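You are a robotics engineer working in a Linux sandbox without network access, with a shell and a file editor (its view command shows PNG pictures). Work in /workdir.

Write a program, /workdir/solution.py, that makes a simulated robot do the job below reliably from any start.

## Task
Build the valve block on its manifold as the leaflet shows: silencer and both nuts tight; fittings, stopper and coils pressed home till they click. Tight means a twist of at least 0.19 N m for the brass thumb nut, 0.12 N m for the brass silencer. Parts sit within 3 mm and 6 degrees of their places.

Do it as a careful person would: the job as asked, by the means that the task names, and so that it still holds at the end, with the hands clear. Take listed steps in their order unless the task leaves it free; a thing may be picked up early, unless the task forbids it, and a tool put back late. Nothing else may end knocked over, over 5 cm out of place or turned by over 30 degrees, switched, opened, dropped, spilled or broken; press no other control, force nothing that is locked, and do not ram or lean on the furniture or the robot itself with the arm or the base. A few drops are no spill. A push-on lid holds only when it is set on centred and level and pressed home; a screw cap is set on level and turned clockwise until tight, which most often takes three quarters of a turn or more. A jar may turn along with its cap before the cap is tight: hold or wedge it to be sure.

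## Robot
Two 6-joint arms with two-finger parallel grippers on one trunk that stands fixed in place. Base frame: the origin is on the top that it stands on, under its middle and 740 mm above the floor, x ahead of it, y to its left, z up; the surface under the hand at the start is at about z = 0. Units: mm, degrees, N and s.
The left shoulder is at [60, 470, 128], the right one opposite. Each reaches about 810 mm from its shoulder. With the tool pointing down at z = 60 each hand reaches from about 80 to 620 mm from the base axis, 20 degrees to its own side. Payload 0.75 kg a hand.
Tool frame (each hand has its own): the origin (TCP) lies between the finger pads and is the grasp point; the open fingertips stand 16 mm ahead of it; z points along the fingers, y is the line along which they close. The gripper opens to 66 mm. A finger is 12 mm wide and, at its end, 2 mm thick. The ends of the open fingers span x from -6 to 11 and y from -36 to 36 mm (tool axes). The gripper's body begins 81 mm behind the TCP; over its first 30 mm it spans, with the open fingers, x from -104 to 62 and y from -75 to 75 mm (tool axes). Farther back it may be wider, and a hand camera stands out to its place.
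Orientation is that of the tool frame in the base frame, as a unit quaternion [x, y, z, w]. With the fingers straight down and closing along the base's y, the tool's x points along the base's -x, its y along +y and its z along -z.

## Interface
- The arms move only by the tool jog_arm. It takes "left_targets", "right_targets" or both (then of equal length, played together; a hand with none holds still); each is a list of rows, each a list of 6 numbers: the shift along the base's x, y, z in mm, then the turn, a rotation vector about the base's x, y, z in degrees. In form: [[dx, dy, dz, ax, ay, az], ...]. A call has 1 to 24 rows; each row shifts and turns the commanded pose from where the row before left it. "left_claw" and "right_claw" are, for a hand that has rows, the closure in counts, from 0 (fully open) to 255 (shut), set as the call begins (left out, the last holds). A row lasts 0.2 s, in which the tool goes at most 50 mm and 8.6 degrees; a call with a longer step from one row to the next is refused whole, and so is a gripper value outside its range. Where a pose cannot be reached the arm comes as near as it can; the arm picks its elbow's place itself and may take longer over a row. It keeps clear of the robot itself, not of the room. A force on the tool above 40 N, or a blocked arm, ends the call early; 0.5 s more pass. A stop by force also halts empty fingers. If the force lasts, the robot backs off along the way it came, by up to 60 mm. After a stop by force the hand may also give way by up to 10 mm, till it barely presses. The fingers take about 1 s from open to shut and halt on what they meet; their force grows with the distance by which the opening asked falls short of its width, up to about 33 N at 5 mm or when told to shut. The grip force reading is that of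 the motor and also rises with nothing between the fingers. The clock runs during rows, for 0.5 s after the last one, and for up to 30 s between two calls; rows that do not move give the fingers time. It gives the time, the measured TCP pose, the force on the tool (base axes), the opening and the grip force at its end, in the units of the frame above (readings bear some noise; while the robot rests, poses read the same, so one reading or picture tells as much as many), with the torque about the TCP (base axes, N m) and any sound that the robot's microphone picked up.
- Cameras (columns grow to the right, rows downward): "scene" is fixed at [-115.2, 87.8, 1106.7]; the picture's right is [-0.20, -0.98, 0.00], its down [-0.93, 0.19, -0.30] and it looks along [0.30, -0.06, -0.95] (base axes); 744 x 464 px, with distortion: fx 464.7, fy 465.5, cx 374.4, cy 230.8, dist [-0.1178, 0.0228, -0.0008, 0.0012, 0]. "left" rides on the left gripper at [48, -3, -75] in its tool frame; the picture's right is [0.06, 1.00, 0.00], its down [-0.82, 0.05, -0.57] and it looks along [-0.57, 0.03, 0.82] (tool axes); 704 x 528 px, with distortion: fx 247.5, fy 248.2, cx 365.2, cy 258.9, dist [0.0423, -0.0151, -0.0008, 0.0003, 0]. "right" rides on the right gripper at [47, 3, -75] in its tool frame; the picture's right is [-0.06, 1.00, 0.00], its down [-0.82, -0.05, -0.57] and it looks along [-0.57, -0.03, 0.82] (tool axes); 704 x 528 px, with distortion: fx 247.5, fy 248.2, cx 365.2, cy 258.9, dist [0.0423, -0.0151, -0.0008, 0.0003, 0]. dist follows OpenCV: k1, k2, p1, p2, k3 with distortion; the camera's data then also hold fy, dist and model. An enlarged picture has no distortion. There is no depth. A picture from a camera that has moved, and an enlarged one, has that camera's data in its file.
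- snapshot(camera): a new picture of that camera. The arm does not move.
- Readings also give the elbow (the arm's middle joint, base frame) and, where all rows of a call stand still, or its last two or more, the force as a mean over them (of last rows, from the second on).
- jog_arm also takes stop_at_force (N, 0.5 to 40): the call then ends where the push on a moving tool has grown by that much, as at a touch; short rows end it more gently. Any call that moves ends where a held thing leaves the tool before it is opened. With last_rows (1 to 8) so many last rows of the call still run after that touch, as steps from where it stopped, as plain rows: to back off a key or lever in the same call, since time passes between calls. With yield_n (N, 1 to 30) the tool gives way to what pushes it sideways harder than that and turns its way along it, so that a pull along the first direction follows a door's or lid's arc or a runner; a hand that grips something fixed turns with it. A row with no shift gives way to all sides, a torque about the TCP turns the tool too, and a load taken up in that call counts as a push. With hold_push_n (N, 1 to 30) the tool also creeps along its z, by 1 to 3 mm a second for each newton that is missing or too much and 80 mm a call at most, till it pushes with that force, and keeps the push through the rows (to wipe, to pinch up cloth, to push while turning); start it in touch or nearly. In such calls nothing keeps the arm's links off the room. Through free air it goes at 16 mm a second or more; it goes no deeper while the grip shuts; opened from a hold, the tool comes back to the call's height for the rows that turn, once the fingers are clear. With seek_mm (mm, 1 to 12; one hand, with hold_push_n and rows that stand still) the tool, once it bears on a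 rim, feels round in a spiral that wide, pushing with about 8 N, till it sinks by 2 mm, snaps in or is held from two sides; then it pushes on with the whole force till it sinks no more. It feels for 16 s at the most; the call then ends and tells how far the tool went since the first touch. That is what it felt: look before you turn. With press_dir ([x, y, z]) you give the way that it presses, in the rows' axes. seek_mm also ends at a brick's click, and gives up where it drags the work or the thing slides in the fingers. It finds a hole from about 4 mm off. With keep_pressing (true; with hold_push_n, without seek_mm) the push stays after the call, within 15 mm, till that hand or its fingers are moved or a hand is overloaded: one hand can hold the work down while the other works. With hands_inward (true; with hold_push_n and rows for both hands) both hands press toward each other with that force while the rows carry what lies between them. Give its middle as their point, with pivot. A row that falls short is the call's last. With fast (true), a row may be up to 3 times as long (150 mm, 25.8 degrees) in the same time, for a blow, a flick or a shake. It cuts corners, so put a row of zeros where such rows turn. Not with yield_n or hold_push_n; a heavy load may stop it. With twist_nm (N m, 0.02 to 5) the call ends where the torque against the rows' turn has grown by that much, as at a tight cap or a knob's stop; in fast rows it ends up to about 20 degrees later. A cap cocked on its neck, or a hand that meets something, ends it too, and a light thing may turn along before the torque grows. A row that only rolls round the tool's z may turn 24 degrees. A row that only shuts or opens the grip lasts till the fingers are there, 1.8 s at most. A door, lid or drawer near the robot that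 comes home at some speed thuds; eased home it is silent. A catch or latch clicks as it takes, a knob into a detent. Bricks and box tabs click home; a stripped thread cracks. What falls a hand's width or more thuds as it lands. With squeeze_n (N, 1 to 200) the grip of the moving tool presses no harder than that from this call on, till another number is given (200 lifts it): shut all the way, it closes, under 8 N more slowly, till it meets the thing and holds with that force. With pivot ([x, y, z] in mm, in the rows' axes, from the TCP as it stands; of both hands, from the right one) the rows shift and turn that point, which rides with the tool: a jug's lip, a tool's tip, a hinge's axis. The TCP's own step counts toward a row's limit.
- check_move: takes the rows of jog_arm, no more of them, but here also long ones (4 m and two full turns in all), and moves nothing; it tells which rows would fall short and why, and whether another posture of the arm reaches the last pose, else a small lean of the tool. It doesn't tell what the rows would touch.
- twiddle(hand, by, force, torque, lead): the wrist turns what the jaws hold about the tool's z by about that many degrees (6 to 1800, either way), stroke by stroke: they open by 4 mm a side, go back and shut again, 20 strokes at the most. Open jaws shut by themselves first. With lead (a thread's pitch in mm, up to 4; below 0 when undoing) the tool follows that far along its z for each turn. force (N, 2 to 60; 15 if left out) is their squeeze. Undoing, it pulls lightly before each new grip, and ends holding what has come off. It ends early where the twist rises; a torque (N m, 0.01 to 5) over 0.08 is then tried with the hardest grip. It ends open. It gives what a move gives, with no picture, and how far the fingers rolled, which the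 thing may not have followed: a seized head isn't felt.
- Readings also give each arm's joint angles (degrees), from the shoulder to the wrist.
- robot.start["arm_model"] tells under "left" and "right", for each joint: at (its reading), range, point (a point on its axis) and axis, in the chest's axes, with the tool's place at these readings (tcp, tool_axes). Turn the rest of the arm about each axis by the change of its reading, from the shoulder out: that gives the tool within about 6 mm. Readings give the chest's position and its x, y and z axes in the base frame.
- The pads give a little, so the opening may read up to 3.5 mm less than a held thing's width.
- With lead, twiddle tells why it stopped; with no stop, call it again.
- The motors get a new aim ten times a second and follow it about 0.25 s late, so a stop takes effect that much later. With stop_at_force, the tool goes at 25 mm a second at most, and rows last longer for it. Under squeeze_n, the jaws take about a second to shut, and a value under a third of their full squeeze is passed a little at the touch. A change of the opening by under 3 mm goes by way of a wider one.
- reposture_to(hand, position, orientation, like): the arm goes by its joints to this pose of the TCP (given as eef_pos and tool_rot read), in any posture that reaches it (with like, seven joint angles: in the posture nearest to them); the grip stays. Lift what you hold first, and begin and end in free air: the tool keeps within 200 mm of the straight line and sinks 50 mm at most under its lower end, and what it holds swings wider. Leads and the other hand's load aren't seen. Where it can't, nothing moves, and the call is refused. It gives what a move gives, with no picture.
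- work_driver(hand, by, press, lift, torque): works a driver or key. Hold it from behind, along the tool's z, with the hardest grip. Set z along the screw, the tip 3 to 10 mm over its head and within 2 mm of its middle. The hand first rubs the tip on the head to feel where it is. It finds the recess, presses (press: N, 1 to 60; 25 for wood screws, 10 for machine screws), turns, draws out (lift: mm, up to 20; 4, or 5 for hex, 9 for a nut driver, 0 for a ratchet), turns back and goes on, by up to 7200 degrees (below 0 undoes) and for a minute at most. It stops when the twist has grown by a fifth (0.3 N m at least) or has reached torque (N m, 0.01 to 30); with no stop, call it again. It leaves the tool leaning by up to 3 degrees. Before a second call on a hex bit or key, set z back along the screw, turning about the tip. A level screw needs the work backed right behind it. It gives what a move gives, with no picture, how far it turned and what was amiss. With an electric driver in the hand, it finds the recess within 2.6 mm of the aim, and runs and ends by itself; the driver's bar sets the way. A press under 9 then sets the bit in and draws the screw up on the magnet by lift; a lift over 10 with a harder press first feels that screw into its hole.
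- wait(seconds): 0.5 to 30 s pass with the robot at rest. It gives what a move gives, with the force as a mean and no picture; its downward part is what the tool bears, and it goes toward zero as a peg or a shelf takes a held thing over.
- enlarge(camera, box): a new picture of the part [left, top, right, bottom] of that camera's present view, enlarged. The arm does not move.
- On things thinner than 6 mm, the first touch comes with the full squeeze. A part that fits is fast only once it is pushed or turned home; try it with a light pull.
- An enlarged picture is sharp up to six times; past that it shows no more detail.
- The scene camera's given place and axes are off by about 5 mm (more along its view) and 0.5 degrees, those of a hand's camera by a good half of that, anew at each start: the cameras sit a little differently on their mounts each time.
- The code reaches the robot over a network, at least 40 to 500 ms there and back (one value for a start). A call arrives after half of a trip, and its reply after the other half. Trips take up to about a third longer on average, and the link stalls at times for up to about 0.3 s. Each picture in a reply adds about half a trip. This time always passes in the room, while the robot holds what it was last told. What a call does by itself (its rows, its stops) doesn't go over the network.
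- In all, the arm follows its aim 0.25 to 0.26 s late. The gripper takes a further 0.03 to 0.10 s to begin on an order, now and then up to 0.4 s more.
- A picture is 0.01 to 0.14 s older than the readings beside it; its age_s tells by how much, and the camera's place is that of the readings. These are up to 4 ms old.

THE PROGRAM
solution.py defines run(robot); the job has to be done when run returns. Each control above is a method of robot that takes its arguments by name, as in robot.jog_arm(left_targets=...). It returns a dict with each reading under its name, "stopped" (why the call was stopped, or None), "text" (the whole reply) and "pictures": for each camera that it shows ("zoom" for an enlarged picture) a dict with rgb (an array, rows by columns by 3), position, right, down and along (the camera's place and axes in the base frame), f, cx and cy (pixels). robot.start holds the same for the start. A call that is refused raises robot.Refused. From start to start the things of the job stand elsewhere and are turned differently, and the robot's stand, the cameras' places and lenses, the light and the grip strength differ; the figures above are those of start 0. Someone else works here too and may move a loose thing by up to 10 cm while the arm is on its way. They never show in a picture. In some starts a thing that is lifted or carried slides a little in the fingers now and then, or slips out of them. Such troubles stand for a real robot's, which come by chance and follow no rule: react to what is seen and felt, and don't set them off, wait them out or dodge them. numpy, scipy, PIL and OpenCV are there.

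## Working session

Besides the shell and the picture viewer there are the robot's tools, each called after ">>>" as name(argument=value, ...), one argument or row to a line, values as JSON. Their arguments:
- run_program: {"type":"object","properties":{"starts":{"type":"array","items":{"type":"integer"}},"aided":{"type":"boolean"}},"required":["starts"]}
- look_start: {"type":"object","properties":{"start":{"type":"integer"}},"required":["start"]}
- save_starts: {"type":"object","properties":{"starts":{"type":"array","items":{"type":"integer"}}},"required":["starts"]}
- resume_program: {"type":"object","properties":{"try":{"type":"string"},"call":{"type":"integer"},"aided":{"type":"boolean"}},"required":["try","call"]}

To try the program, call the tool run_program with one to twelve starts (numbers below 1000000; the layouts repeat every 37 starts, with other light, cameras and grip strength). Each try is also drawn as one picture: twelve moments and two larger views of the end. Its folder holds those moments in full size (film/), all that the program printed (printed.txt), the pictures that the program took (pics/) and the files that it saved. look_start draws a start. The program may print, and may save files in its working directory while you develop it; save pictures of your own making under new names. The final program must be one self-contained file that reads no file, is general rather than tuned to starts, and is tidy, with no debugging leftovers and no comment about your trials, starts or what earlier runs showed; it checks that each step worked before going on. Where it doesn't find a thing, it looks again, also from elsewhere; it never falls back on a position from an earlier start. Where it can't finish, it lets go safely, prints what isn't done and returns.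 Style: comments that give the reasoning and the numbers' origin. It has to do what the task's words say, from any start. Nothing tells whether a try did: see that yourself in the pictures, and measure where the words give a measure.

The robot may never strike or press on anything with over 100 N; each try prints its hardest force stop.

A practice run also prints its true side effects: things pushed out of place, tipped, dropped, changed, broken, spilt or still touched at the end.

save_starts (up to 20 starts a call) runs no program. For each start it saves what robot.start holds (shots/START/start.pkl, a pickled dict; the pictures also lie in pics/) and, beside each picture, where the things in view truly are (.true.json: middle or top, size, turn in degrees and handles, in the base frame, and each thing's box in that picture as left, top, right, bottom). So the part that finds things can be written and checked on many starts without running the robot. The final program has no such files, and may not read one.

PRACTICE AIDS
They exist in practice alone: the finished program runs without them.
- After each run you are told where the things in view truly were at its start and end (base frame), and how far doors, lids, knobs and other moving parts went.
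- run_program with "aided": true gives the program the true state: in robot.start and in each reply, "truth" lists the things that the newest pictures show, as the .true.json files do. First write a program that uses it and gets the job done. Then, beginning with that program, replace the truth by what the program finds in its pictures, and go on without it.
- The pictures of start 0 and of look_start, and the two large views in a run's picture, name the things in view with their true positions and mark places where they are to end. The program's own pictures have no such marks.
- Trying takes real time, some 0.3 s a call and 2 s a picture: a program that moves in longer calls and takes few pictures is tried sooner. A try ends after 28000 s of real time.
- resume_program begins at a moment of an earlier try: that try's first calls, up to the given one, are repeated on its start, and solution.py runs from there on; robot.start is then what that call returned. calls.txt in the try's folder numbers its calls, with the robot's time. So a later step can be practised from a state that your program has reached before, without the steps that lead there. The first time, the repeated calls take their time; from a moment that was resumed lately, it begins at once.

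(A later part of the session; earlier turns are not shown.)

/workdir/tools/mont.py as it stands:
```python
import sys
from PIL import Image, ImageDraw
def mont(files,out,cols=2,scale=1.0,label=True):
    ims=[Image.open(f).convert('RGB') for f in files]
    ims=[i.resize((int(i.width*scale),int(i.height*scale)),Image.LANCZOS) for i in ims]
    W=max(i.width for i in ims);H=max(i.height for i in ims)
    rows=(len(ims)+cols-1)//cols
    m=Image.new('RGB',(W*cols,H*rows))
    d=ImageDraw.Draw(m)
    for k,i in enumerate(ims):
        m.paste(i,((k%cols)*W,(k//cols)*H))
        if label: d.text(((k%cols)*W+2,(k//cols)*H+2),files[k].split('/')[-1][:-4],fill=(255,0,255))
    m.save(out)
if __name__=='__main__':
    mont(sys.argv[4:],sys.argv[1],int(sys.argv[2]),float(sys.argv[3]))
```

```bash
cd /workdir && cat src/a_geometry.py src/b_arm.py
```

```text
import itertools

import cv2
import numpy as np
from scipy.ndimage import maximum_filter1d
from scipy.optimize import least_squares
from scipy.spatial import ConvexHull

# ----------------------------------------------------------------------------------------------
# Geometry. Lengths are mm, angles degrees; a pose is a 4x4 matrix.
# ----------------------------------------------------------------------------------------------

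RAD = np.pi / 180
EX, EY, EZ = np.eye(3)
DOWN = np.diag([-1.0, 1.0, -1.0])  # the tool pointing straight down, closing along the base's y


class Trouble(Exception):
    """A step did not work; the message says what was seen or felt."""


def vec(*values):
    return np.array(values, float)


def norm(v):
    return float(np.linalg.norm(v))


def unit(v):
    return v / np.maximum(np.linalg.norm(v, axis=-1, keepdims=True), 1e-9)


def rot(rotvec):
    return cv2.Rodrigues(np.asarray(rotvec, float) * RAD)[0]


def turn_of(R):
    return cv2.Rodrigues(np.ascontiguousarray(R[:3, :3]))[0].ravel() / RAD


def quat_matrix(q):
    x, y, z, w = unit(np.asarray(q, float))
    K = np.array([[0, -z, y], [z, 0, -x], [-y, x, 0]])
    return np.eye(3) + 2 * w * K + 2 * K @ K


def pose(p=(0, 0, 0), R=None):
    T = np.eye(4)
    T[:3, 3] = p
    if R is not None:
        T[:3, :3] = R
    return T


def inv(T):
    return pose(-T[:3, :3].T @ T[:3, 3], T[:3, :3].T)


def carry(T, points):
    return np.asarray(points, float) @ T[:3, :3].T + T[:3, 3]


def shifted(T, shift):
    return pose(T[:3, 3] + shift, T[:3, :3])


def altered(T, change):
    """T after a shift and a turn about its own origin, both given along its own axes."""
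    return T @ pose(change[:3], rot(change[3:]))


def change_between(A, B):
    """The change for which altered(A, change) is B."""
    D = inv(A) @ B
    return np.r_[D[:3, 3], turn_of(D)]


def step_between(A, B):
    """The shift and turn from A to B along the outer frame's axes, as in a row of jog_arm."""
    return np.r_[B[:3, 3] - A[:3, 3], turn_of(B[:3, :3] @ A[:3, :3].T)]


def angle_between(a, b):
    return float(np.arccos(np.clip(unit(a) @ unit(b), -1, 1)) / RAD)


def swing(a, b):
    """The smallest rotation that takes direction a to direction b."""
    return rot(unit(np.cross(a, b)) * angle_between(a, b))


def heading(v):
    return float(np.arctan2(v[1], v[0]) / RAD)


def wrap(angle):
    return (angle + 180) % 360 - 180


# ----------------------------------------------------------------------------------------------
# The arms
# ----------------------------------------------------------------------------------------------

# The joints are waist, shoulder, elbow, forearm roll, wrist pitch and wrist roll. Each acts as a
# spring with dry friction. These figures were measured by comparing commands with readings.
STICK = vec(0.27, 0.54, 0.43, 0.17, 0.14, 0.29)  # degrees by which a moving joint trails
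SOFTNESS = vec(0.72, 0.47, 0.43, 2.0, 2.0, 3.0)  # degrees a joint yields per N m
SAG = vec(0.75, 0.53, 0.57) / 300  # degrees per mm of level upper arm / forearm / forearm (elbow)
FLEX = vec(0.0, 0.0, 0.0) / 300  # the same for the bending that the motors do not read
OPEN = 66.0  # the gripper's full opening
TIP = 16.0  # the fingertips stand this far ahead of the TCP


class Chain:
    """Kinematics of an arm with a spherical wrist. Each link lies along its own x axis."""

    AXES = (2, 1, 1, 0, 1, 0)
    TOOL = np.array([[0.0, 0, 1], [0, 1, 0], [-1, 0, 0]])

    def __init__(self, start, hand):
        model = start["arm_model"][hand]
        chest = pose(start["chest position"], np.transpose(start["chest axes"]))
        real = [0, 1, 3, 4, 5, 6]  # the model's third joint is a dummy
        points = carry(chest, model["point"])[real]
        axes = (np.array(model["axis"]) @ chest[:3, :3].T)[real]
        self.first = chest @ pose(model["tcp"], rot(turn_of(np.transpose(model["tool_axes"]))))
        self.shoulder = points[1]
        self.upper, self.fore = norm(points[2] - points[1]), norm(points[4] - points[2])
        self.palm = norm(self.first[:3, 3] - points[4])
        self.start = self.solve(self.first)
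        self.sign = np.sign((self.forward(self.start)[2] * axes).sum(1))
        self.real, self.at = real, np.array(model["at"])[real]
        ends = self.start[:, None] + self.sign[:, None] * (np.array(model["range"])[real] - self.at[:, None])
        self.low, self.high = ends.min(1), ends.max(1)

    def from_readings(self, angles):
        return self.start + self.sign * (np.array(angles)[self.real] - self.at)

    def forward(self, q):
        """The tool's pose, and a point on each joint's axis and that axis."""
        R, p, points, axes = np.eye(3), self.shoulder, [], []
        for axis, angle, length in zip(self.AXES, q, (0, self.upper, self.fore, 0, 0, self.palm)):
            points.append(p)
            axes.append(R[:, axis])
            R = R @ rot(np.eye(3)[axis] * angle)
            p = p + R[:, 0] * length
        return pose(p, R @ self.TOOL), np.array(points), np.array(axes)

    def jacobian(self, q, point=None):
        """Shift (mm) of a point that rides with the tool, and the tool's turn, per joint degree."""
        T, points, axes = self.forward(q)
        point = T[:3, 3] if point is None else point
        return np.vstack([np.cross(axes, point - points).T * RAD, axes.T])

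    def solve(self, T):
        """The elbow-up joint angles for a tool pose, or None beyond the arm's length."""
        wrist = T[:3, 3] - self.palm * T[:3, 2] - self.shoulder
        span = norm(wrist)
        if not abs(self.upper - self.fore) + 1 < span < self.upper + self.fore:
            return None
        waist = heading(wrist)
        lift = np.arccos((self.upper ** 2 + span ** 2 - self.fore ** 2) / (2 * self.upper * span)) / RAD
        shoulder = -np.arcsin(wrist[2] / span) / RAD - lift
        elbow = np.arccos((span ** 2 - self.upper ** 2 - self.fore ** 2) / (2 * self.upper * self.fore)) / RAD
        W = (rot(EZ * waist) @ rot(EY * (shoulder + elbow))).T @ T[:3, :3] @ self.TOOL.T
        return vec(waist, shoulder, elbow, np.arctan2(W[1, 0], -W[2, 0]) / RAD,
                   np.arccos(np.clip(W[0, 0], -1, 1)) / RAD, np.arctan2(W[0, 1], W[0, 2]) / RAD)

    def droop(self, q, rates):
        """What gravity does to shoulder and elbow: it grows with the links' level lengths."""
        upper, fore = self.upper * np.cos(q[1] * RAD), self.fore * np.cos((q[1] + q[2]) * RAD)
        return vec(0, rates[0] * upper + rates[1] * fore, rates[2] * fore, 0, 0, 0)


class Arm:
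    """One arm, moved by its joints so that friction, sag and the motors' offsets are made up for.

    q is what the motors read; aim is what they are told. The true pose is that of q + offset.
    """

    def __init__(self, robot, hand):
        self.robot, self.hand = robot, hand
        self.side = 1 if hand == "left" else -1
        self.chain = Chain(robot.start, hand)
        self.offset = np.zeros(6)
        self.given_mount = inv(self.chain.first) @ camera_pose(robot.start["pictures"][hand])
        self.mount = self.given_mount.copy()
        self.q = self.chain.start.copy()
        self.aim = self.q - self.chain.droop(self.q, SAG)
        self.reply = robot.start
        self.opening = OPEN
        self.claw = 0
        self.sounds = []

    # What the readings say

    def true_pose(self, q=None, offset=None):
        q = self.q if q is None else q
        offset = self.offset if offset is None else offset
        return self.chain.forward(q + offset + self.chain.droop(q, FLEX))[0]

    def joints_for(self, T):
        """The readings at which the tool is truly at T, or None."""
        q = self.chain.solve(T)
        return None if q is None else q - self.offset - self.chain.droop(q, FLEX)

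    def margin(self, q):
        """Degrees to the nearest joint limit; a nearly straight elbow or wrist counts as one."""
        if q is None:
            return -1.0
        return min((q - self.chain.low).min(), (self.chain.high - q).min(), q[2] - 14, q[4] - 12)

    def read(self, reply):
        """Blend joint angles and tool pose, each rounded in its own way, into one reading."""
        self.reply = reply
        q = self.chain.from_readings(reply[self.hand + "_joint angles"])
        told = pose(reply[self.hand + "_eef_pos"], quat_matrix(reply[self.hand + "_tool_rot"]))
        weight = 1 / vec(0.06, 0.06, 0.06, 0.04, 0.04, 0.04)
        A = np.vstack([self.chain.jacobian(q) * weight[:, None], np.eye(6) / 0.03])
        b = np.r_[step_between(self.chain.forward(q)[0], told) * weight, np.zeros(6)]
        self.q = q + np.linalg.lstsq(A, b, rcond=None)[0]
        self.opening = reply[self.hand + "_opening"]
        self.force = np.array(reply[self.hand + "_wrist_force"])
        self.torque = np.array(reply[self.hand + "_ft_torque"])

    def find_aim(self):
        """After a call that moved the aim by itself, get it back from the motors' torques."""
        _, points, axes = self.chain.forward(self.q)
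        torques = np.r_[np.cross(axes, points[4] - points)[:3] @ self.force / 1000, axes[3:] @ self.torque]
        self.aim = self.q - self.chain.droop(self.q, SAG) - SOFTNESS * torques

    # Motion

    def rest_aim(self, q):
        """The aim under which the joints bear no friction at q, and so do not creep."""
        return q - self.chain.droop(q, SAG)

    def push_aim(self, q, force, point=None):
        """The extra aim that makes the tool exert this force at a point, and no torque there."""
        return SOFTNESS * (self.chain.jacobian(q, point)[:3].T @ force) / RAD / 1000

    def send(self, aims, **options):
        """Play joint aims, one a row; steps too long for one row are split."""
        rows, before = [], self.aim
        for aim in aims:
            whole = step_between(self.chain.forward(before)[0], self.chain.forward(aim)[0])
            count = int(max(norm(whole[:3]) / 44, norm(whole[3:]) / 7.8)) + 1  # limits: 50 mm, 8.6 deg
            stops = [self.chain.forward(before + (aim - before) * k / count)[0] for k in range(count + 1)]
            rows += [[round(float(v), 3) for v in step_between(a, b)] for a, b in zip(stops, stops[1:])]
            before = aim
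        self.aim = before
        calls = -(-len(rows) // 24)
        for part in np.array_split(np.arange(len(rows)), calls):
            self.read(self.robot.jog_arm(**{self.hand + "_targets": [rows[i] for i in part],
                                            self.hand + "_claw": self.claw}, **options))
            if self.reply["stopped"] or "out of reach" in self.reply["text"]:
                self.find_aim()
                return False
        return True

    def follow(self, path, **options):
        """Go through joint readings in free air. Each joint is led by as much as it will trail."""
        aims, before, lead = [], self.q, np.zeros(6)
        for q in path:
            lead = np.where(abs(q - before) > 0.02, np.sign(q - before), lead)
            aims.append(self.rest_aim(q) + STICK * lead)
            before = q
        start, goal = self.q, path[-1]
        done = self.send(aims + [aims[-1], self.rest_aim(goal)], **options)
        if done:  # a joint that slid a good way shows how far the aim is from what it is taken for
            self.aim = self.aim + 0.4 * (self.q - goal) * (abs(goal - start) > 1.0)
        return done

    def sweep(self, goal, pace=40.0):
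        """Joint readings from here to goal, pace mm (or 7 degrees) apart."""
        whole = step_between(self.true_pose(), self.true_pose(goal))
        count = int(max(norm(whole[:3]) / pace, norm(whole[3:]) / 7, abs(goal - self.q).max() / 10)) + 1
        return [self.q + (goal - self.q) * (k + 1) / count for k in range(count)]

    def line(self, T, pace=40.0, start=None):
        """Joint readings along a straight line to the true pose T."""
        start = self.true_pose() if start is None else start
        whole = step_between(start, T)
        count = int(max(norm(whole[:3]) / pace, norm(whole[3:]) / 7)) + 1
        path = [self.joints_for(pose(start[:3, 3] + whole[:3] * k / count, rot(whole[3:] * k / count) @ start[:3, :3]))
                for k in range(1, count + 1)]
        if any(q is None for q in path):
            raise Trouble("a straight move leaves the arm's reach")
        return path

    def trim(self, point, goal, within=0.3, tries=4):
        """Bring a point of the tool (tool axes) over goal with the light wrist joints alone.

        The big joints stick and then jump by a millimetre or two; the wrist's steps are a third of
        that, and a millimetre costs only 0.3 degrees of lean.
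        """
        for attempt in range(tries + 1):
            here = carry(self.true_pose(), point)
            miss = (goal - here)[:2]
            if norm(miss) <= within or attempt == tries:
                return norm(miss)
            J = self.chain.jacobian(self.q + self.offset, here)
            step = np.zeros(6)
            step[3:] = np.linalg.solve(np.vstack([J[:2, 3:], J[5, 3:]]), np.r_[miss, 0])
            step[abs(step) < 0.04] = 0
            self.follow([self.q + step])

    def set_claw(self, opening):
        self.claw = int(round(np.clip(255 * (1 - opening / OPEN), 0, 255)))

    def grip(self, opening, rows=1, **options):
        self.set_claw(opening)
        return self.send([self.aim] * rows, **options)


def camera_pose(picture):
    axes = np.transpose([picture["right"], picture["down"], picture["along"]])
    return pose(picture["position"], rot(turn_of(axes)))
```

```bash
cd /workdir && cat src/c_shapes.py src/d_vision.py; cat tools/build.py dev/devtools.py dev/draw.py dev/v0.py
```

```text
# ----------------------------------------------------------------------------------------------
# Shapes, as unions of convex solids. Sizes were measured in enlarged pictures.
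# ----------------------------------------------------------------------------------------------

def ring(radius, z, count, x=0.0, y=0.0):
    a = (np.arange(count) + 0.5) * 2 * np.pi / count
    return np.c_[x + radius * np.cos(a), y + radius * np.sin(a), np.full(count, float(z))]


def ring_edge(radius, z, spacing, x=0.0, y=0.0):
    """Points of a level circle, and its direction at each."""
    points = ring(radius, z, max(10, int(2 * np.pi * radius / spacing)), x, y)
    return points, np.cross(EZ, unit(points - (x, y, z)))


def straight_edge(a, b, spacing):
    count = max(2, int(norm(b - a) / spacing))
    return a + (b - a) * (np.arange(count)[:, None] + 0.5) / count, np.tile(unit(b - a), (count, 1))


class Solid:
    """A convex solid, kept as its corners and its faces' planes."""

    def __init__(self, corners, colour=None):
        self.corners, self.colour = np.array(corners, float), colour
        self.planes = np.unique(ConvexHull(self.corners).equations.round(5), axis=0)
        self.middle = self.corners.mean(0)
        self.radius = np.linalg.norm(self.corners - self.middle, axis=1).max()

    def distance(self, points):
        """How far points lie outside (exact before a face, too small before an edge)."""
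        return (points @ self.planes[:, :3].T + self.planes[:, 3]).max(-1)

    def hides(self, points, eye, grow):
        """Whether the solid, grown by so much, lies between each point and the eye."""
        start = points @ self.planes[:, :3].T + self.planes[:, 3] - grow
        rate = self.planes[:, :3] @ eye + self.planes[:, 3] - grow - start
        cut = -start / np.where(abs(rate) < 1e-9, 1e-9, rate)
        enter = np.where(rate < 0, cut, 0).max(1, initial=0)
        leave = np.where(rate >= 0, cut, 1).min(1, initial=1)
        return enter < leave

    def edges(self, eye, spacing):
        return []


class Box(Solid):
    def __init__(self, x, y, z, colour=None):
        super().__init__(list(itertools.product(x, y, z)), colour)
        self.ends = np.array([x, y, z], float)

    def edges(self, eye, spacing):
        facing = np.c_[eye < self.ends[:, 0], eye > self.ends[:, 1]]
        found = []
        for along, i, j in itertools.product(range(3), (0, 1), (0, 1)):
            first, second = (along + 1) % 3, (along + 2) % 3
            if facing[first, i] or facing[second, j]:
                ends = np.zeros((2, 3))
                ends[:, along], ends[:, first], ends[:, second] = self.ends[along], self.ends[first, i], self.ends[second, j]
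                found.append(straight_edge(*ends, spacing))
        return found

    def surface(self, spacing):
        grid = np.stack(np.meshgrid(*[np.linspace(a, b, int((b - a) / spacing) + 2) for a, b in self.ends]), -1)
        grid = grid.reshape(-1, 3)
        return grid[self.distance(grid) > -1e-6]


class Round(Solid):
    """An upright cylinder or cone."""

    def __init__(self, radius, z, colour=None, top_radius=None, x=0.0, y=0.0):
        self.radii, self.z, self.at = (radius, top_radius or radius), z, (x, y)
        super().__init__(np.vstack([ring(r, h, 20, x, y) for r, h in zip(self.radii, z)]), colour)

    def edges(self, eye, spacing):
        found = [ring_edge(r, h, spacing, *self.at) for r, h in zip(self.radii, self.z)]
        # The sides' outline lies where a plane through the eye touches the cone.
        away = eye[:2] - self.at
        widening = (self.radii[1] - self.radii[0]) / (self.z[1] - self.z[0])
        share = (self.radii[0] + widening * (eye[2] - self.z[0])) / max(norm(away), 1e-6)
        for sign in (-1, 1) if abs(share) < 0.9 else ():
            a = heading(away) * RAD + sign * np.arccos(share)
            ends = [vec(self.at[0] + r * np.cos(a), self.at[1] + r * np.sin(a), h) for r, h in zip(self.radii, self.z)]
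            found.append(straight_edge(*ends, spacing))
        return found

    def surface(self, spacing):
        count = int((self.z[1] - self.z[0]) / spacing) + 2
        rings = [ring_edge(r, h, spacing, *self.at)[0]
                 for r, h in zip(np.linspace(*self.radii, count), np.linspace(*self.z, count))]
        return np.vstack(rings + [[[*self.at, h] for h in self.z]])


class Shape:
    """Solids and the circles (x, y, z, radius) that show on them. Upright, it stands on z = 0."""

    def __init__(self, solids, circles=(), spacing=4.0):
        self.solids, self.circles = solids, circles
        self.corners = np.vstack([s.corners for s in solids])
        self.middle = (self.corners.min(0) + self.corners.max(0)) / 2
        self.radius = np.linalg.norm(self.corners - self.middle, axis=1).max()
        self.height = self.corners[:, 2].max()
        self.skin = np.vstack([s.surface(spacing) for s in solids])

    def edges(self, eye, spacing):
        """Points and directions of the edges that an eye sees, all in the shape's own frame."""
        found = [edge for solid in self.solids for edge in solid.edges(eye, spacing)]
        found += [ring_edge(r, z, spacing * 0.7, x, y) for x, y, z, r in self.circles]
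        points, directions = (np.vstack(part) for part in zip(*found))
        seen = ~np.any([solid.hides(points, eye, -0.2) for solid in self.solids], 0)
        return points[seen], directions[seen]


# The manifold's frame has its origin on the top face, in the middle of the rows of ports.
DECK = 25.0  # height of that face over the table
STATIONS = (63.0, 21.0, -21.0, -63.0)  # y of the four valves, from the left
FRONT = -48.0  # x of the holes for silencer, fittings and stopper
EXHAUST = 102.0  # y of the silencer's hole
MANIFOLD_FACE = Shape([Box((-66, 36), (-118, 118), (-DECK, 0))],
                      [(x, y, 0, 3.25) for x in (-9, 0, 9) for y in STATIONS]
                      + [(FRONT, y, 0, 4.05) for y in STATIONS] + [(FRONT, EXHAUST, 0, 5.1)], 6.0)
MANIFOLD_PINS = Shape([Round(2.3, (0, 14), x=x, y=y) for x in (-20, 20) for y in STATIONS]
                      + [Round(r, z, x=-8, y=y) for y in (-100, 100) for r, z in ((7, (0, 36)), (3, (36, 62)))])


def finger(side):
    """A finger's hull at zero opening: x from, x to, inner and outer y, for four heights z."""
    levels = ((TIP, -5, 7, 0, 2), (0, -11, 13, 1.3, 8.5), (-45, -31, 30, 5, 27), (-73, -33, 27, 6, 28))
    return Solid([(x, side * y, z) for z, x0, x1, y0, y1 in levels for x in (x0, x1) for y in (y0, y1)])


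FINGERS = {side: finger(side) for side in (-1, 1)}
HAND_BODY = (Box((-40, 31), (-77, 77), (-102, -72)),  # the rail of the fingers
             Box((25, 63), (-12, 12), (-94, -71)),  # the hand's camera
             Box((-117, -35), (-32, 32), (-140, -91)),  # the bracket opposite
             Box((-42, 40), (-40, 40), (-230, -100)))  # the wrist


def fingers_at(T, opening):
    return [(FINGERS[side], T @ pose((0, side * opening / 2, 0))) for side in FINGERS]


# ----------------------------------------------------------------------------------------------
# Pictures, and fitting a known shape to the edges in one
# ----------------------------------------------------------------------------------------------

class View:
    """A picture with its lens and the best guess T at its camera's true pose."""

    def __init__(self, picture, T=None):
        self.rgb = picture["rgb"]
        self.size = np.array(self.rgb.shape[1::-1])
        self.focal = vec(picture["f"], picture.get("fy", picture["f"]))
        self.centre = vec(picture["cx"], picture["cy"])
        self.dist = np.array(picture.get("dist", np.zeros(5)), float)
        self.T = camera_pose(picture) if T is None else T
        self.smooth = cv2.GaussianBlur(self.rgb.astype(np.float32), (0, 0), 0.7)
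        self.blockers = []  # (solid, pose) of what rides in front of the camera

    def project(self, points):
        local = carry(inv(self.T), points)
        depth = np.maximum(local[..., 2], 1.0)
        x, y = local[..., 0] / depth, local[..., 1] / depth
        k1, k2, p1, p2, k3 = self.dist
        r2 = np.minimum(x * x + y * y, 3.5)  # past the picture's corners the polynomial turns back
        gain = 1 + r2 * (k1 + r2 * (k2 + r2 * k3))
        bent = np.stack([x * gain + 2 * p1 * x * y + p2 * (r2 + 2 * x * x),
                         y * gain + p1 * (r2 + 2 * y * y) + 2 * p2 * x * y], -1)
        return bent * self.focal + self.centre

    def rays(self, pixels):
        flat = (np.asarray(pixels, float).reshape(-1, 1, 2) - self.centre) / self.focal
        flat = cv2.undistortPointsIter(flat, np.eye(3), self.dist, None, None, (3, 20, 1e-7))[:, 0]
        return np.c_[flat, np.ones(len(flat))] @ self.T[:3, :3].T

    def on_level(self, pixels, z):
        rays = self.rays(pixels)
        return self.T[:3, 3] + rays * (z - self.T[2, 3]) / np.minimum(rays[:, 2:], -1e-3)

    def scale_at(self, point):
        """Pixels to the millimetre."""
        return self.focal[0] / max(carry(inv(self.T), point)[2], 1.0)

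    def inside(self, pixels, border=0):
        return ((pixels >= border) & (pixels <= self.size - 1 - border)).all(-1)

    def hidden(self, points, blockers, grow):
        covered = np.zeros(len(points), bool)
        for solid, T in blockers:
            back = inv(T)
            covered |= solid.hides(carry(back, points), carry(back, self.T[:3, 3]), grow)
        return covered

    def sample(self, pixels):
        pixels = pixels.astype(np.float32)
        return cv2.remap(self.smooth, pixels[..., 0], pixels[..., 1], cv2.INTER_LINEAR, borderMode=cv2.BORDER_REPLICATE)

    def contrast(self, pixels, normals, offsets):
        """The change of colour per pixel along each normal, at the given even offsets."""
        step = offsets[1] - offsets[0]
        wide = np.r_[offsets[0] - step, offsets, offsets[-1] + step]
        spots = pixels[:, None] + normals[:, None] * wide[:, None]
        along = normals[:, None, ::-1] * (-1.5, 1.5)  # a mean along the edge quiets the grain
        colours = (self.sample(spots - along) + self.sample(spots) + self.sample(spots + along)) / 3
        return np.linalg.norm(colours[:, 2:] - colours[:, :-2], axis=-1) / (2 * step)


class Fit:
    """The pose at which a shape's edges lie best on a picture's.

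    spread gives how far the guess may be off, along and about the axes of the frame pivot, which
    rides with the shape. A random search picks the right edges; least squares then polish.
    T is the result, support the share of the visible edges found, and sharpness the inverse
    covariance that the picture alone gives, in the pivot's frame.
    """

    def __init__(self, view, shape, guess, spread, blockers=(), pivot=None, grow=0.7):
        self.view, self.shape, self.grow = view, shape, grow
        self.blockers = list(view.blockers) + list(blockers)
        self.pivot = pose(shape.middle) if pivot is None else pivot
        self.guess, self.spread = guess, np.maximum(np.array(spread, float), 1e-4)
        self.spacing = max(5 / view.scale_at(carry(guess, shape.middle)), shape.radius / 45)
        self.T, self.support, self.count, self.sharpness = guess, 0.0, 0, np.zeros((6, 6))
        change = np.zeros(6)
        if len(self.outline(change)[0]) < 15:
            return
        change = self.search(self.search(change, self.spread), self.spread / 4)
        for window in (3.0, 2.0, 1.5, 1.5):
            change = self.polish(change, window)
        self.change, self.T = change, self.placed(change)

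    def placed(self, change):
        return altered(self.guess @ self.pivot, change) @ inv(self.pivot)

    def outline(self, change):
        """Pixels and normals of the visible edges, and how they move along those with the pose."""
        view, T = self.view, self.placed(change)
        points, directions = self.shape.edges(carry(inv(T), view.T[:3, 3]), self.spacing)
        world = carry(T, points)
        keep = view.inside(view.project(world), 4) & ~view.hidden(world, self.blockers, self.grow)
        points, directions, pixels = points[keep], directions[keep], view.project(world[keep])
        normals = unit(view.project(carry(T, points + 0.05 * directions)) - pixels)[:, ::-1] * (1, -1)
        slopes = [((view.project(carry(self.placed(change + 0.01 * e), points)) - pixels) * normals).sum(1) / 0.01
                  for e in np.eye(6)]
        return pixels, normals, np.transpose(slopes)

    def search(self, change, spread):
        pixels, normals, slopes = self.outline(change)
        if len(pixels) < 15:
            return change
        swings = np.linalg.norm(slopes * spread, axis=1)
        reach = int(np.clip(2.8 * swings.max(), 4, 90))
        strength = np.tanh(self.view.contrast(pixels, normals, np.arange(-reach, reach + 1.0)) / 9)
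        rows, random = np.arange(len(pixels)), np.random.default_rng(0)
        best, width = np.zeros((1, 6)), 1.2
        for _ in range(7):  # the fittest poses breed, in ever smaller steps
            blur = 1 + 2 * int(np.median(swings) * width / 6)
            table = cv2.blur(maximum_filter1d(strength, blur, axis=1), (max(3, blur), 1))
            trials = best[random.integers(len(best), size=700)] + random.normal(size=(700, 6)) * spread * width
            trials[:len(best)] = best
            columns = np.clip(np.rint(trials @ slopes.T).astype(int) + reach, 0, 2 * reach)
            score = table[rows, columns].mean(1) - 0.004 * (((change + trials) / self.spread) ** 2).sum(1)
            best, width = trials[np.argsort(-score)[:12]], width * 0.55
        return change + best[0]

    def polish(self, change, window):
        pixels, normals, slopes = self.outline(change)
        self.count = len(pixels)
        if self.count < 15:
            return change
        offsets = np.arange(-window - 1, window + 1.01, 0.5)
        strength = self.view.contrast(pixels, normals, offsets)
        rows, peak = np.arange(self.count), 2 + strength[:, 2:-2].argmax(1)
        before, top, after = (strength[rows, peak + k] for k in (-2, 0, 2))
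        found = (top > 3.0) & (top >= np.maximum(before, after))
        miss = offsets[peak] + np.clip(0.5 * (before - after) / np.minimum(before - 2 * top + after, -1e-3), -0.5, 0.5)
        step, trust = np.zeros(6), found * np.tanh(top / 12)
        for _ in range(4):
            weight = trust / (1 + ((miss - slopes @ step) / (window / 3)) ** 2)
            self.sharpness = slopes.T @ (slopes * weight[:, None])  # as if each point were good to 1 px
            step = np.linalg.solve(self.sharpness + np.diag(self.spread ** -2),
                                   slopes.T @ (weight * miss) - change / self.spread ** 2)
        self.good = found & (abs(miss - slopes @ step) < 1.0)
        self.support, self.pixels = self.good.mean(), pixels
        return change + step
import glob,sys
src=''.join(open(f).read() for f in sorted(glob.glob('/workdir/src/*.py')))
open('/workdir/dev/lib.py','w').write(src)
if len(sys.argv)>1 and sys.argv[1]=='final': open('/workdir/solution.py','w').write(src)
elif len(sys.argv)>1: open('/workdir/solution.py','w').write(src+'\n\n'+open('/workdir/dev/devtools.py').read()+'\n\n'+open(sys.argv[1]).read())
import pickle, time
np.set_printoptions(suppress=True,linewidth=200,precision=2)
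class Log:
    def __init__(s,robot): s.r=robot; s.log=[('start',{},s.slim(robot.start))]; s.start=robot.start; s.Refused=robot.Refused
    def slim(s,r):
        r=dict(r); r['pictures']={c:{k:v for k,v in p.items() if k!='rgb'} for c,p in r['pictures'].items()}; return r
    def __getattr__(s,n):
        def f(**k):
            r=getattr(s.r,n)(**k); s.log.append((n,k,s.slim(r))); return r
        return f
    def save(s): pickle.dump(s.log,open('log.pkl','wb'))
from lib import *
import json,pickle,glob
np.set_printoptions(suppress=True,linewidth=200,precision=2)
def load(f):
    p=json.load(open(f[:-4]+'.json')); p['rgb']=cv2.imread(f)[...,::-1].copy(); return p
def overlay(im,view,shape,T,col=(0,255,0),s=1,blockers=()):
    pts,_=shape.edges(carry(inv(T),view.T[:3,3]),3/view.scale_at(carry(T,shape.middle)))
    W=carry(T,pts);W=W[~view.hidden(W,list(view.blockers)+list(blockers),0)]
    for u,v in view.project(W):
        if 0<=u<view.size[0] and 0<=v<view.size[1]: cv2.circle(im,(int(((u+.5)*s-.5)*16),int(((v+.5)*s-.5)*16)),8,col,-1,cv2.LINE_AA,4)
    return im
def save(im,f='/tmp/m.png'): cv2.imwrite(f,im[...,::-1])
def grid(ims,cols):
    H=max(i.shape[0] for i in ims);W=max(i.shape[1] for i in ims);m=np.zeros((H*(-(-len(ims)//cols)),W*cols,3),np.uint8)
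    for k,i in enumerate(ims): m[k//cols*H:k//cols*H+i.shape[0],k%cols*W:k%cols*W+i.shape[1]]=i
    return m
import numpy as np, json, cv2, pickle, glob
from scipy.optimize import least_squares
from scipy.spatial.transform import Rotation as Rot
from scipy.ndimage import map_coordinates
from base0 import *
def load(f):
    p=json.load(open(f[:-4]+'.json')); p['rgb']=cv2.imread(f)[...,::-1].copy(); return p
def T_of(R,p):
    T=np.eye(4);T[:3,:3]=R;T[:3,3]=p;return T
def campose(p): return T_of(Rot.from_matrix(np.array([p['right'],p['down'],p['along']]).T).as_matrix(),p['position'])
def pj(p,T,X):
    c=(np.asarray(X,float)-T[:3,3])@T[:3,:3]
    x=c[...,0]/c[...,2];y=c[...,1]/c[...,2]
    if 'dist' in p:
        k1,k2,p1,p2,k3=p['dist'];r2=x*x+y*y;f=1+k1*r2+k2*r2*r2+k3*r2**3
        x,y=x*f+2*p1*x*y+p2*(r2+2*x*x),y*f+p1*(r2+2*y*y)+2*p2*x*y
    return np.stack([p['f']*x+p['cx'],p.get('fy',p['f'])*y+p['cy']],-1)
def ray(p,uv):
    uv=np.asarray(uv,float).reshape(-1,1,2);K=np.array([[p['f'],0,p['cx']],[0,p.get('fy',p['f']),p['cy']],[0,0,1]])
    n=cv2.undistortPointsIter(uv,K,np.array(p.get('dist',[0]*5),float),None,None,(3,30,1e-8)).reshape(-1,2);return np.c_[n,np.ones(len(n))]
def nudge(T,x): return T@T_of(rot(x[3:6]),x[:3])
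def circ(c,r,n=16):
    a=np.arange(n)*2*np.pi/n;return np.array(c)+r*np.c_[np.cos(a),np.sin(a),0*a],np.c_[np.cos(a),np.sin(a),0*a]
def line(a,b,nrm,n):
    t=(np.arange(n)+.5)[:,None]/n;return np.array(a)*(1-t)+np.array(b)*t,np.tile(np.array(nrm,float),(n,1))
G0=dict(pitch=42,port=9,rp=3.25,hx=-48,rh=4.05,sy=102,rs=5.1,xf=-66,xb=36,yl=118,yr=-118,ox=0)
def model(g):
    L=[];pol=[]
    for k in range(4):
        y=(1.5-k)*g['pitch']
        for j in (-1,0,1): L.append(circ([j*g['port'],y,0],g['rp'],12));pol+=[1]*12
        L.append(circ([g['hx'],y,0],g['rh']));pol+=[1]*16
    L.append(circ([g['hx']+g['ox'],g['sy'],0],g['rs']));pol+=[1]*16
    for a,b,n,m in [([g['xf'],g['yr'],0],[g['xf'],g['yl'],0],[-1,0,0],40),([g['xb'],g['yr'],0],[g['xb'],g['yl'],0],[1,0,0],40),([g['xf'],g['yl'],0],[g['xb'],g['yl'],0],[0,1,0],20),([g['xf'],g['yr'],0],[g['xb'],g['yr'],0],[0,-1,0],20)]:
        L.append(line(a,b,n,m));pol+=[-1]*m
    return np.vstack([l[0] for l in L]),np.vstack([l[1] for l in L]),np.array(pol)
def measure(p,T,X,N,pol,w,gray,ok):
    uv=pj(p,T,X);t=pj(p,T,X+.01*np.cross([0,0,1],N))-uv;n=np.c_[t[:,1],-t[:,0]];n/=np.linalg.norm(n,axis=1)[:,None]
    n*=np.sign(((pj(p,T,X+.01*N)-uv)*n).sum(1))[:,None]
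    s=np.arange(-w-1,w+1.01,.25);q=uv[:,None]+n[:,None]*s[:,None]
    I=map_coordinates(gray,[q[...,1],q[...,0]],order=1);good=map_coordinates(ok,[q[...,1],q[...,0]],order=0).min(1)>0
    d=(I[:,4:]-I[:,:-4])*pol[:,None];s=s[2:-2];k=d.argmax(1);i=np.arange(len(k));good&=(k>1)&(k<len(s)-2)&(d[i,k]>8)
    wt=np.clip(d-.6*d[i,k][:,None],0,None)*(abs(s-s[k][:,None])<1.6);off=(wt*s).sum(1)/(wt.sum(1)+1e-9)
    return uv+n*off[:,None],n,good
def fitman(p,T,g=G0,init=True):
    gray=cv2.GaussianBlur(p['rgb'].astype(np.float32).mean(2),(0,0),.6)
    dark=cv2.morphologyEx((gray<75).astype(np.uint8),cv2.MORPH_OPEN,np.ones((9,9)));ok=1-cv2.dilate(dark,np.ones((7,7)))
    if init:
        H=np.array([[j,(1.5-k)*42,0] for k in range(4) for j in (-9,0,9,-48)]+[[-48,102.5,0]])
        bl=np.clip(cv2.GaussianBlur(gray,(0,0),6)-cv2.GaussianBlur(gray,(0,0),2),0,40)*(cv2.GaussianBlur(gray,(0,0),8)>150);best=(-1,)
        bl=cv2.GaussianBlur(bl,(0,0),1.)
        for dz in (-8,0,8):
         for c in np.arange(-7,7.1,1):
          for a in np.arange(-7,7.1,.5):
            Ts=[nudge(T,[0,0,dz,a,b,c]) for b in (-6,-2,2,6)]
            for T1,b in zip(Ts,(-6,-2,2,6)):
                uv=pj(p,T1,H);du=(pj(p,nudge(T1,[0,0,0,0,1,0]),H)-uv);bs=np.arange(-2,2,.5)
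                q=uv+du*bs[:,None,None];sc=map_coordinates(bl,[q[...,1],q[...,0]],order=1).sum(1)
                if sc.max()>best[0]: best=(sc.max(),nudge(T1,[0,0,0,0,bs[sc.argmax()],0]))
        T=best[1]
    X,N,pol=model(g)
    for w in (4,4,3,3,2,2,1.5):
        m,n,good=measure(p,T,X,N,pol,w,gray,ok)
        r=least_squares(lambda x:((pj(p,nudge(T,x),X)-m)*n).sum(1)[good],np.zeros(6),loss='cauchy',f_scale=w/6);T=nudge(T,r.x)
    return T,(m,n,good),r.fun
```

View /workdir/start0/pics/000_scene.png

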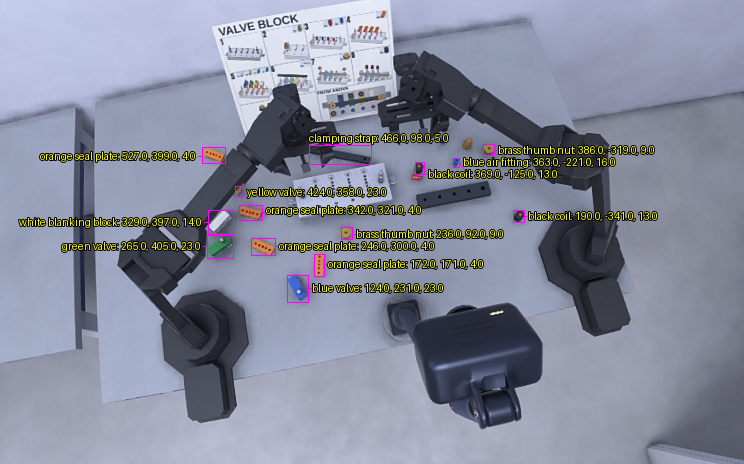

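```bash
cd /workdir && ls runs/005_start0 runs/005_start0/pics | head -200 | tr '\n' ' '; cat dev/e3.py dev/e10.py dev/x1.py; cat shots/0/pics/*scene*.true.json | head -60
```

```text
runs/005_start0: calls.txt film film.png log.pkl pics printed.txt solution.py  runs/005_start0/pics: 000_left.json 000_left.png 000_right.json 000_right.png 000_scene.json 000_scene.png 003_scene.json 003_scene.png 004_zoom.json 004_zoom.png 005_zoom.json 005_zoom.png 006_zoom.json 006_zoom.png 007_zoom.json 007_zoom.png 008_zoom.json 008_zoom.png 009_zoom.json 009_zoom.png 011_left.json 011_left.png 013_left.json 013_left.png 016_left.json 016_left.png 018_left.json 018_left.png 020_left.json 020_left.png 022_left.json 022_left.png 025_left.json 025_left.png 027_left.json 027_left.png 029_left.json 029_left.png 031_left.json 031_left.png 034_left.json 034_left.png 036_left.json 036_left.png 038_left.json 038_left.png 040_left.json 040_left.png 043_left.json 043_left.png 045_left.json 045_left.png 047_left.json 047_left.png 050_left.json 050_left.png 052_left.json 052_left.png 054_left.json 054_left.png 056_left.json 056_left.png 059_left.json 059_left.png 061_left.json 061_left.png 063_left.json 063_left.png 065_left.json 065_left.png 067_left.json 067_left.png 070_left.json 070_left.png 076_right.json 076_right.png 078_right.json 078_right.png 080_right.json 080_right.png 082_right.json 082_right.png 085_right.json 085_right.png 087_right.json 087_right.png 089_right.json 089_right.png 091_right.json 091_right.png 094_right.json 094_right.png 096_right.json 096_right.png 098_right.json 098_right.png 100_right.json 100_right.png 103_right.json 103_right.png 105_right.json 105_right.png 107_right.json 107_right.png 109_right.json 109_right.png 112_right.json 112_right.png 114_right.json 114_right.png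 116_right.json 116_right.png 118_right.json 118_right.png 121_right.json 121_right.png 123_right.json 123_right.png 126_right.json 126_right.png 128_right.json 128_right.png 130_right.json 130_right.png 132_right.json 132_right.png 135_right.json 135_right.png from v0 import *
np.set_printoptions(suppress=True,linewidth=200,precision=2)
D=pickle.load(open('/tmp/e1.pkl','rb'));log=pickle.load(open('/workdir/runs/005_start0/log.pkl','rb'))
st=log[0][2];K={h:Kin(st,h) for h in('left','right')}
rows=[];last=st;prev=st;i=0
for n,k,r in log[1:]:
    if n=='jog_arm': prev=last;last=r
    if n=='snapshot' and k['camera']!='scene':
        f,p,T,ms,res=D[i];i+=1;h=k['camera']
        E=T_of(Rot.from_quat(last[h+'_tool_rot']).as_matrix(),last[h+'_eef_pos']);C=campose(p)
        q=np.array(last[h+'_joint angles'])[J6];pf,Rf,J=K[h].fk(q)
        tau=J.T@np.r_[np.array(last[h+'_wrist_force'])*180/np.pi/1000,last[h+'_ft_torque']]
        if i%6==0: print(h,(pf-E[:3,3]),rv(Rf@E[:3,:3].T),(np.linalg.inv(E)@C)[:3,3],tau,np.sign(q-np.array(prev[h+'_joint angles'])[J6]))
        if (abs(res)<.4).sum()>200: rows.append((h,q,C,T,np.sign(q-np.array(prev[h+'_joint angles'])[J6]),E,tau))
def res(x,mode):
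    M=T_of(rot([0,0,x[3]]),np.array([362.3,79.8,24])+x[:3]);o=[]
    for h,q,C,T,sg,E,tau in rows:
        y=x[4:][(h=='right')*24:][:24]
        p0,R0,J,P,W=K[h].fk(q,True);g=np.cross(W,(p0+P[4])/2-P)[:,2]/300
        p1,R1,_=K[h].fk(q+y[:6]+y[12:18]*sg*(mode>0)+y[18:24]*g*(mode>1))
        Cp=np.linalg.inv(M)@nudge(T_of(R1,p1)@np.linalg.inv(T_of(R0,p0))@C,y[6:12])
        c=T[:3,3]+T[:3,2]*130;c1=Cp[:3,3]+Cp[:3,2]*130
        o.append(np.r_[c1-c,rv(Cp[:3,:3]@T[:3,:3].T)*3])
    return np.array(o)
pri=np.r_[10,10,.5,3,np.tile(np.r_[[3]*6,3,3,3,.3,.3,.3,[.5]*6,[1]*6],2)]
for mode in (0,1,2):
    r=least_squares(lambda x:np.r_[res(x,mode).ravel()/.3,x/pri],np.zeros(52))
    print(r.x[:4]);print(r.x[4:].reshape(2,24));print(res(r.x,mode).std(0)/[1,1,1,3,3,3])
from draw import *
import time
d='/workdir/runs/005_start0/';log=pickle.load(open(d+'log.pkl','rb'))
class Rb: start=log[0][2]
A={h:Arm(Rb,h) for h in ('left','right')}
fs=sorted(glob.glob(d+'pics/*left.png')+glob.glob(d+'pics/*right.png'))[2:]
M=pose([362.3,79.8,DECK]);ims=[]
for f in fs[::3]:
    p=load(f);a=A['left' if 'left' in f else 'right'];v=View(p);v.blockers=fingers_at(v.T@inv(a.given_mount),66)
    t=time.time();F=Fit(v,MANIFOLD_FACE,M,[7,7,6,3,3,3],[(s,M) for s in MANIFOLD_PINS.solids],pivot=inv(M)@v.T,grow=2)
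    print(f[-13:],F.count,round(F.support,2),F.change,round(time.time()-t,2))
    ims.append(overlay(overlay(p['rgb'].copy(),v,MANIFOLD_FACE,F.T),v,MANIFOLD_PINS,F.T,(255,0,0))[:300])
save(grid([ims[i] for i in (0,4,6,10,11,14)],2))
def run(robot):
    robot=Log(robot)
    try: body(robot)
    finally: robot.save()
def body(robot):
    L,R=Arm(robot,'left'),Arm(robot,'right')
    print(L.chain.start,L.chain.low,L.chain.high,R.chain.low,R.chain.high,L.chain.upper,L.chain.fore,L.chain.palm,L.given_mount)
    rng=np.random.default_rng(0)
    R.follow(R.sweep(R.joints_for(pose([300,-400,250],DOWN))))
    for i in range(8):
        T=pose([rng.uniform(270,380),rng.uniform(40,200),150],rot([0,0,rng.uniform(-40,40)])@DOWN);g=L.joints_for(T)
        L.follow(L.sweep(g));print('sweep',step_between(T,L.true_pose())[:3],L.q-g,end=' ')
        T=shifted(T,[0,0,-25]);L.follow(L.line(T,10));print('line',step_between(T,L.true_pose())[:3],L.q-L.joints_for(T))
        e=[]
        for k in range(4):
            L.trim([0,0,0],T[:3,3],0.05,1);e.append(step_between(T,L.true_pose())[:3].round(1))
        print('   trim',*e,end=' ')
        q=L.q+[0,.6,0,0,0,0];P=L.true_pose(q);L.follow([L.q+[0,.3,0,0,0,0],q]);print('drop',step_between(P,L.true_pose())[:3],L.force)
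    # show the gripper to the scene camera
    S=camera_pose(robot.start['pictures']['scene']);p=vec(300,200,260);v=unit(p-S[:3,3])
    z=unit(np.cross(v,np.cross(vec(1,-.6,0),v)))
    out=[]
    for name,y in (('side',v),('front',np.cross(z,v)),('side2',-v)):
        T=pose(p,np.c_[np.cross(y,z),y,z]);q=L.joints_for(T);print(name,q,L.margin(q))
        if L.margin(q)<0 and q[4]>12: continue
        L.follow(L.sweep(q))
        c=carry(inv(S),carry(L.true_pose(),[0,0,-70]));u=464.7*c[:2]/c[2]+[374.4,230.8]
        robot.enlarge(camera='scene',box=[int(u[0]-110),max(0,int(u[1]-85)),int(u[0]+110),int(u[1]+85)]);out.append(L.q)
    pickle.dump(out,open('out.pkl','wb'))
{"time_s": 0.0, "things": [{"name": "orange seal plate", "centre": [342.0, 321.0, 4.0], "size": [22.0, 56.0, 8.0], "yaw": -27.0, "tilt": 0, "foot_top_z": [0.0, 8.0], "box": [239, 205, 262, 220]}, {"name": "orange seal plate", "centre": [527.0, 399.0, 4.0], "size": [22.0, 56.0, 8.0], "yaw": -33.0, "tilt": 0, "foot_top_z": [0.0, 8.0], "box": [202, 147, 225, 163]}, {"name": "orange seal plate", "centre": [172.0, 171.0, 4.0], "size": [22.0, 56.0, 8.0], "yaw": 77.0, "tilt": 0, "foot_top_z": [0.0, 8.0], "box": [314, 254, 324, 276]}, {"name": "orange seal plate", "centre": [246.0, 300.0, 4.0], "size": [22.0, 56.0, 8.0], "yaw": -36.0, "tilt": 0, "foot_top_z": [0.0, 8.0], "box": [251, 238, 275, 255]}, {"name": "blue valve", "centre": [124.0, 231.0, 23.0], "size": [22.0, 56.0, 46.0], "yaw": 111.0, "tilt": 0, "foot_top_z": [0.0, 46.0], "box": [287, 275, 308, 302]}, {"name": "green valve", "centre": [265.0, 405.0, 23.0], "size": [22.0, 56.0, 46.0], "yaw": -155.0, "tilt": 0, "foot_top_z": [0.0, 46.0], "box": [207, 235, 233, 258]}, {"name": "yellow valve", "centre": [424.0, 358.0, 23.0], "size": [22.0, 56.0, 46.0], "yaw":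 132.0, "tilt": 0, "foot_top_z": [0.0, 46.0], "box": [235, 186, 243, 196]}, {"name": "white blanking block", "centre": [329.0, 397.0, 14.0], "size": [22.0, 56.0, 28.0], "yaw": -141.0, "tilt": 0, "foot_top_z": [0.0, 28.0], "box": [208, 210, 233, 234]}, {"name": "clamping strap", "centre": [466.0, 98.0, 5.0], "size": [228.0, 18.0, 10.0], "yaw": 66.0, "tilt": 0, "foot_top_z": [0.0, 10.0], "box": [309, 145, 371, 164]}, {"name": "black coil", "centre": [190.0, -341.0, 13.0], "size": [22.0, 22.0, 25.0], "yaw": 45.0, "tilt": 0, "foot_top_z": [0.0, 25.0], "box": [513, 210, 524, 222]}, {"name": "black coil", "centre": [477.0, -221.0, 13.0], "size": [22.0, 22.0, 25.0], "yaw": -146.0, "tilt": 0, "foot_top_z": [0.0, 25.0]}, {"name": "black coil", "centre": [369.0, -125.0, 13.0], "size": [22.0, 22.0, 25.0], "yaw": -56.0, "tilt": 0, "foot_top_z": [0.0, 25.0], "box": [415, 162, 424, 174]}, {"name": "brass thumb nut", "centre": [386.0, -319.0, 9.0], "size": [26.0, 26.0, 18.0], "yaw": -30.0, "tilt": 0, "foot_top_z": [0.0, 18.0], "box": [483, 144, 494, 155]}, {"name": "brass thumb nut", "centre": [236.0, 92.0, 9.0], "size": [26.0, 26.0, 18.0], "yaw": -50.0, "tilt": 0, "foot_top_z": [0.0, 18.0], "box": [341, 227, 352, 239]}, {"name": "blue air fitting", "centre": [363.0, -221.0, 16.0], "size": [16.0, 16.0, 32.0], "yaw": -173.0, "tilt": 0, "foot_top_z": [0.0, 32.0], "box": [453, 158, 459, 167]}, {"name": "blue air fitting", "centre": [452.0, -160.0, 16.0], "size": [16.0, 16.0, 32.0], "yaw": -175.0, "tilt": 0, "foot_top_z": [0.0, 32.0]}]}
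```

```bash
cd /workdir && python3 tools/mont.py /tmp/m.png 2 1 runs/005_start0/pics/00[4-9]_zoom.png; ls runs/003_start0/pics runs/004_start0/pics | tr '\n' ' '; python3 -c "
import cv2;print(cv2.imread('/tmp/m.png').shape)"
```

```text
runs/003_start0/pics: 000_left.json 000_left.png 000_right.json 000_right.png 000_scene.json 000_scene.png 001_zoom.json 001_zoom.png 002_zoom.json 002_zoom.png 003_zoom.json 003_zoom.png 004_zoom.json 004_zoom.png 005_zoom.json 005_zoom.png 006_zoom.json 006_zoom.png 007_zoom.json 007_zoom.png 008_zoom.json 008_zoom.png 009_zoom.json 009_zoom.png 010_zoom.json 010_zoom.png 012_scene.json 012_scene.png 013_zoom.json 013_zoom.png 014_zoom.json 014_zoom.png 015_zoom.json 015_zoom.png 016_zoom.json 016_zoom.png  runs/004_start0/pics: 000_left.json 000_left.png 000_right.json 000_right.png 000_scene.json 000_scene.png 072_left.json 072_left.png 073_left.json 073_left.png 074_left.json 074_left.png 075_zoom.json 075_zoom.png 076_zoom.json 076_zoom.png 077_zoom.json 077_zoom.png 079_left.json 079_left.png 082_left.json 082_left.png 084_left.json 084_left.png 086_left.json 086_left.png 089_left.json 089_left.png (1386, 1488, 3)
```

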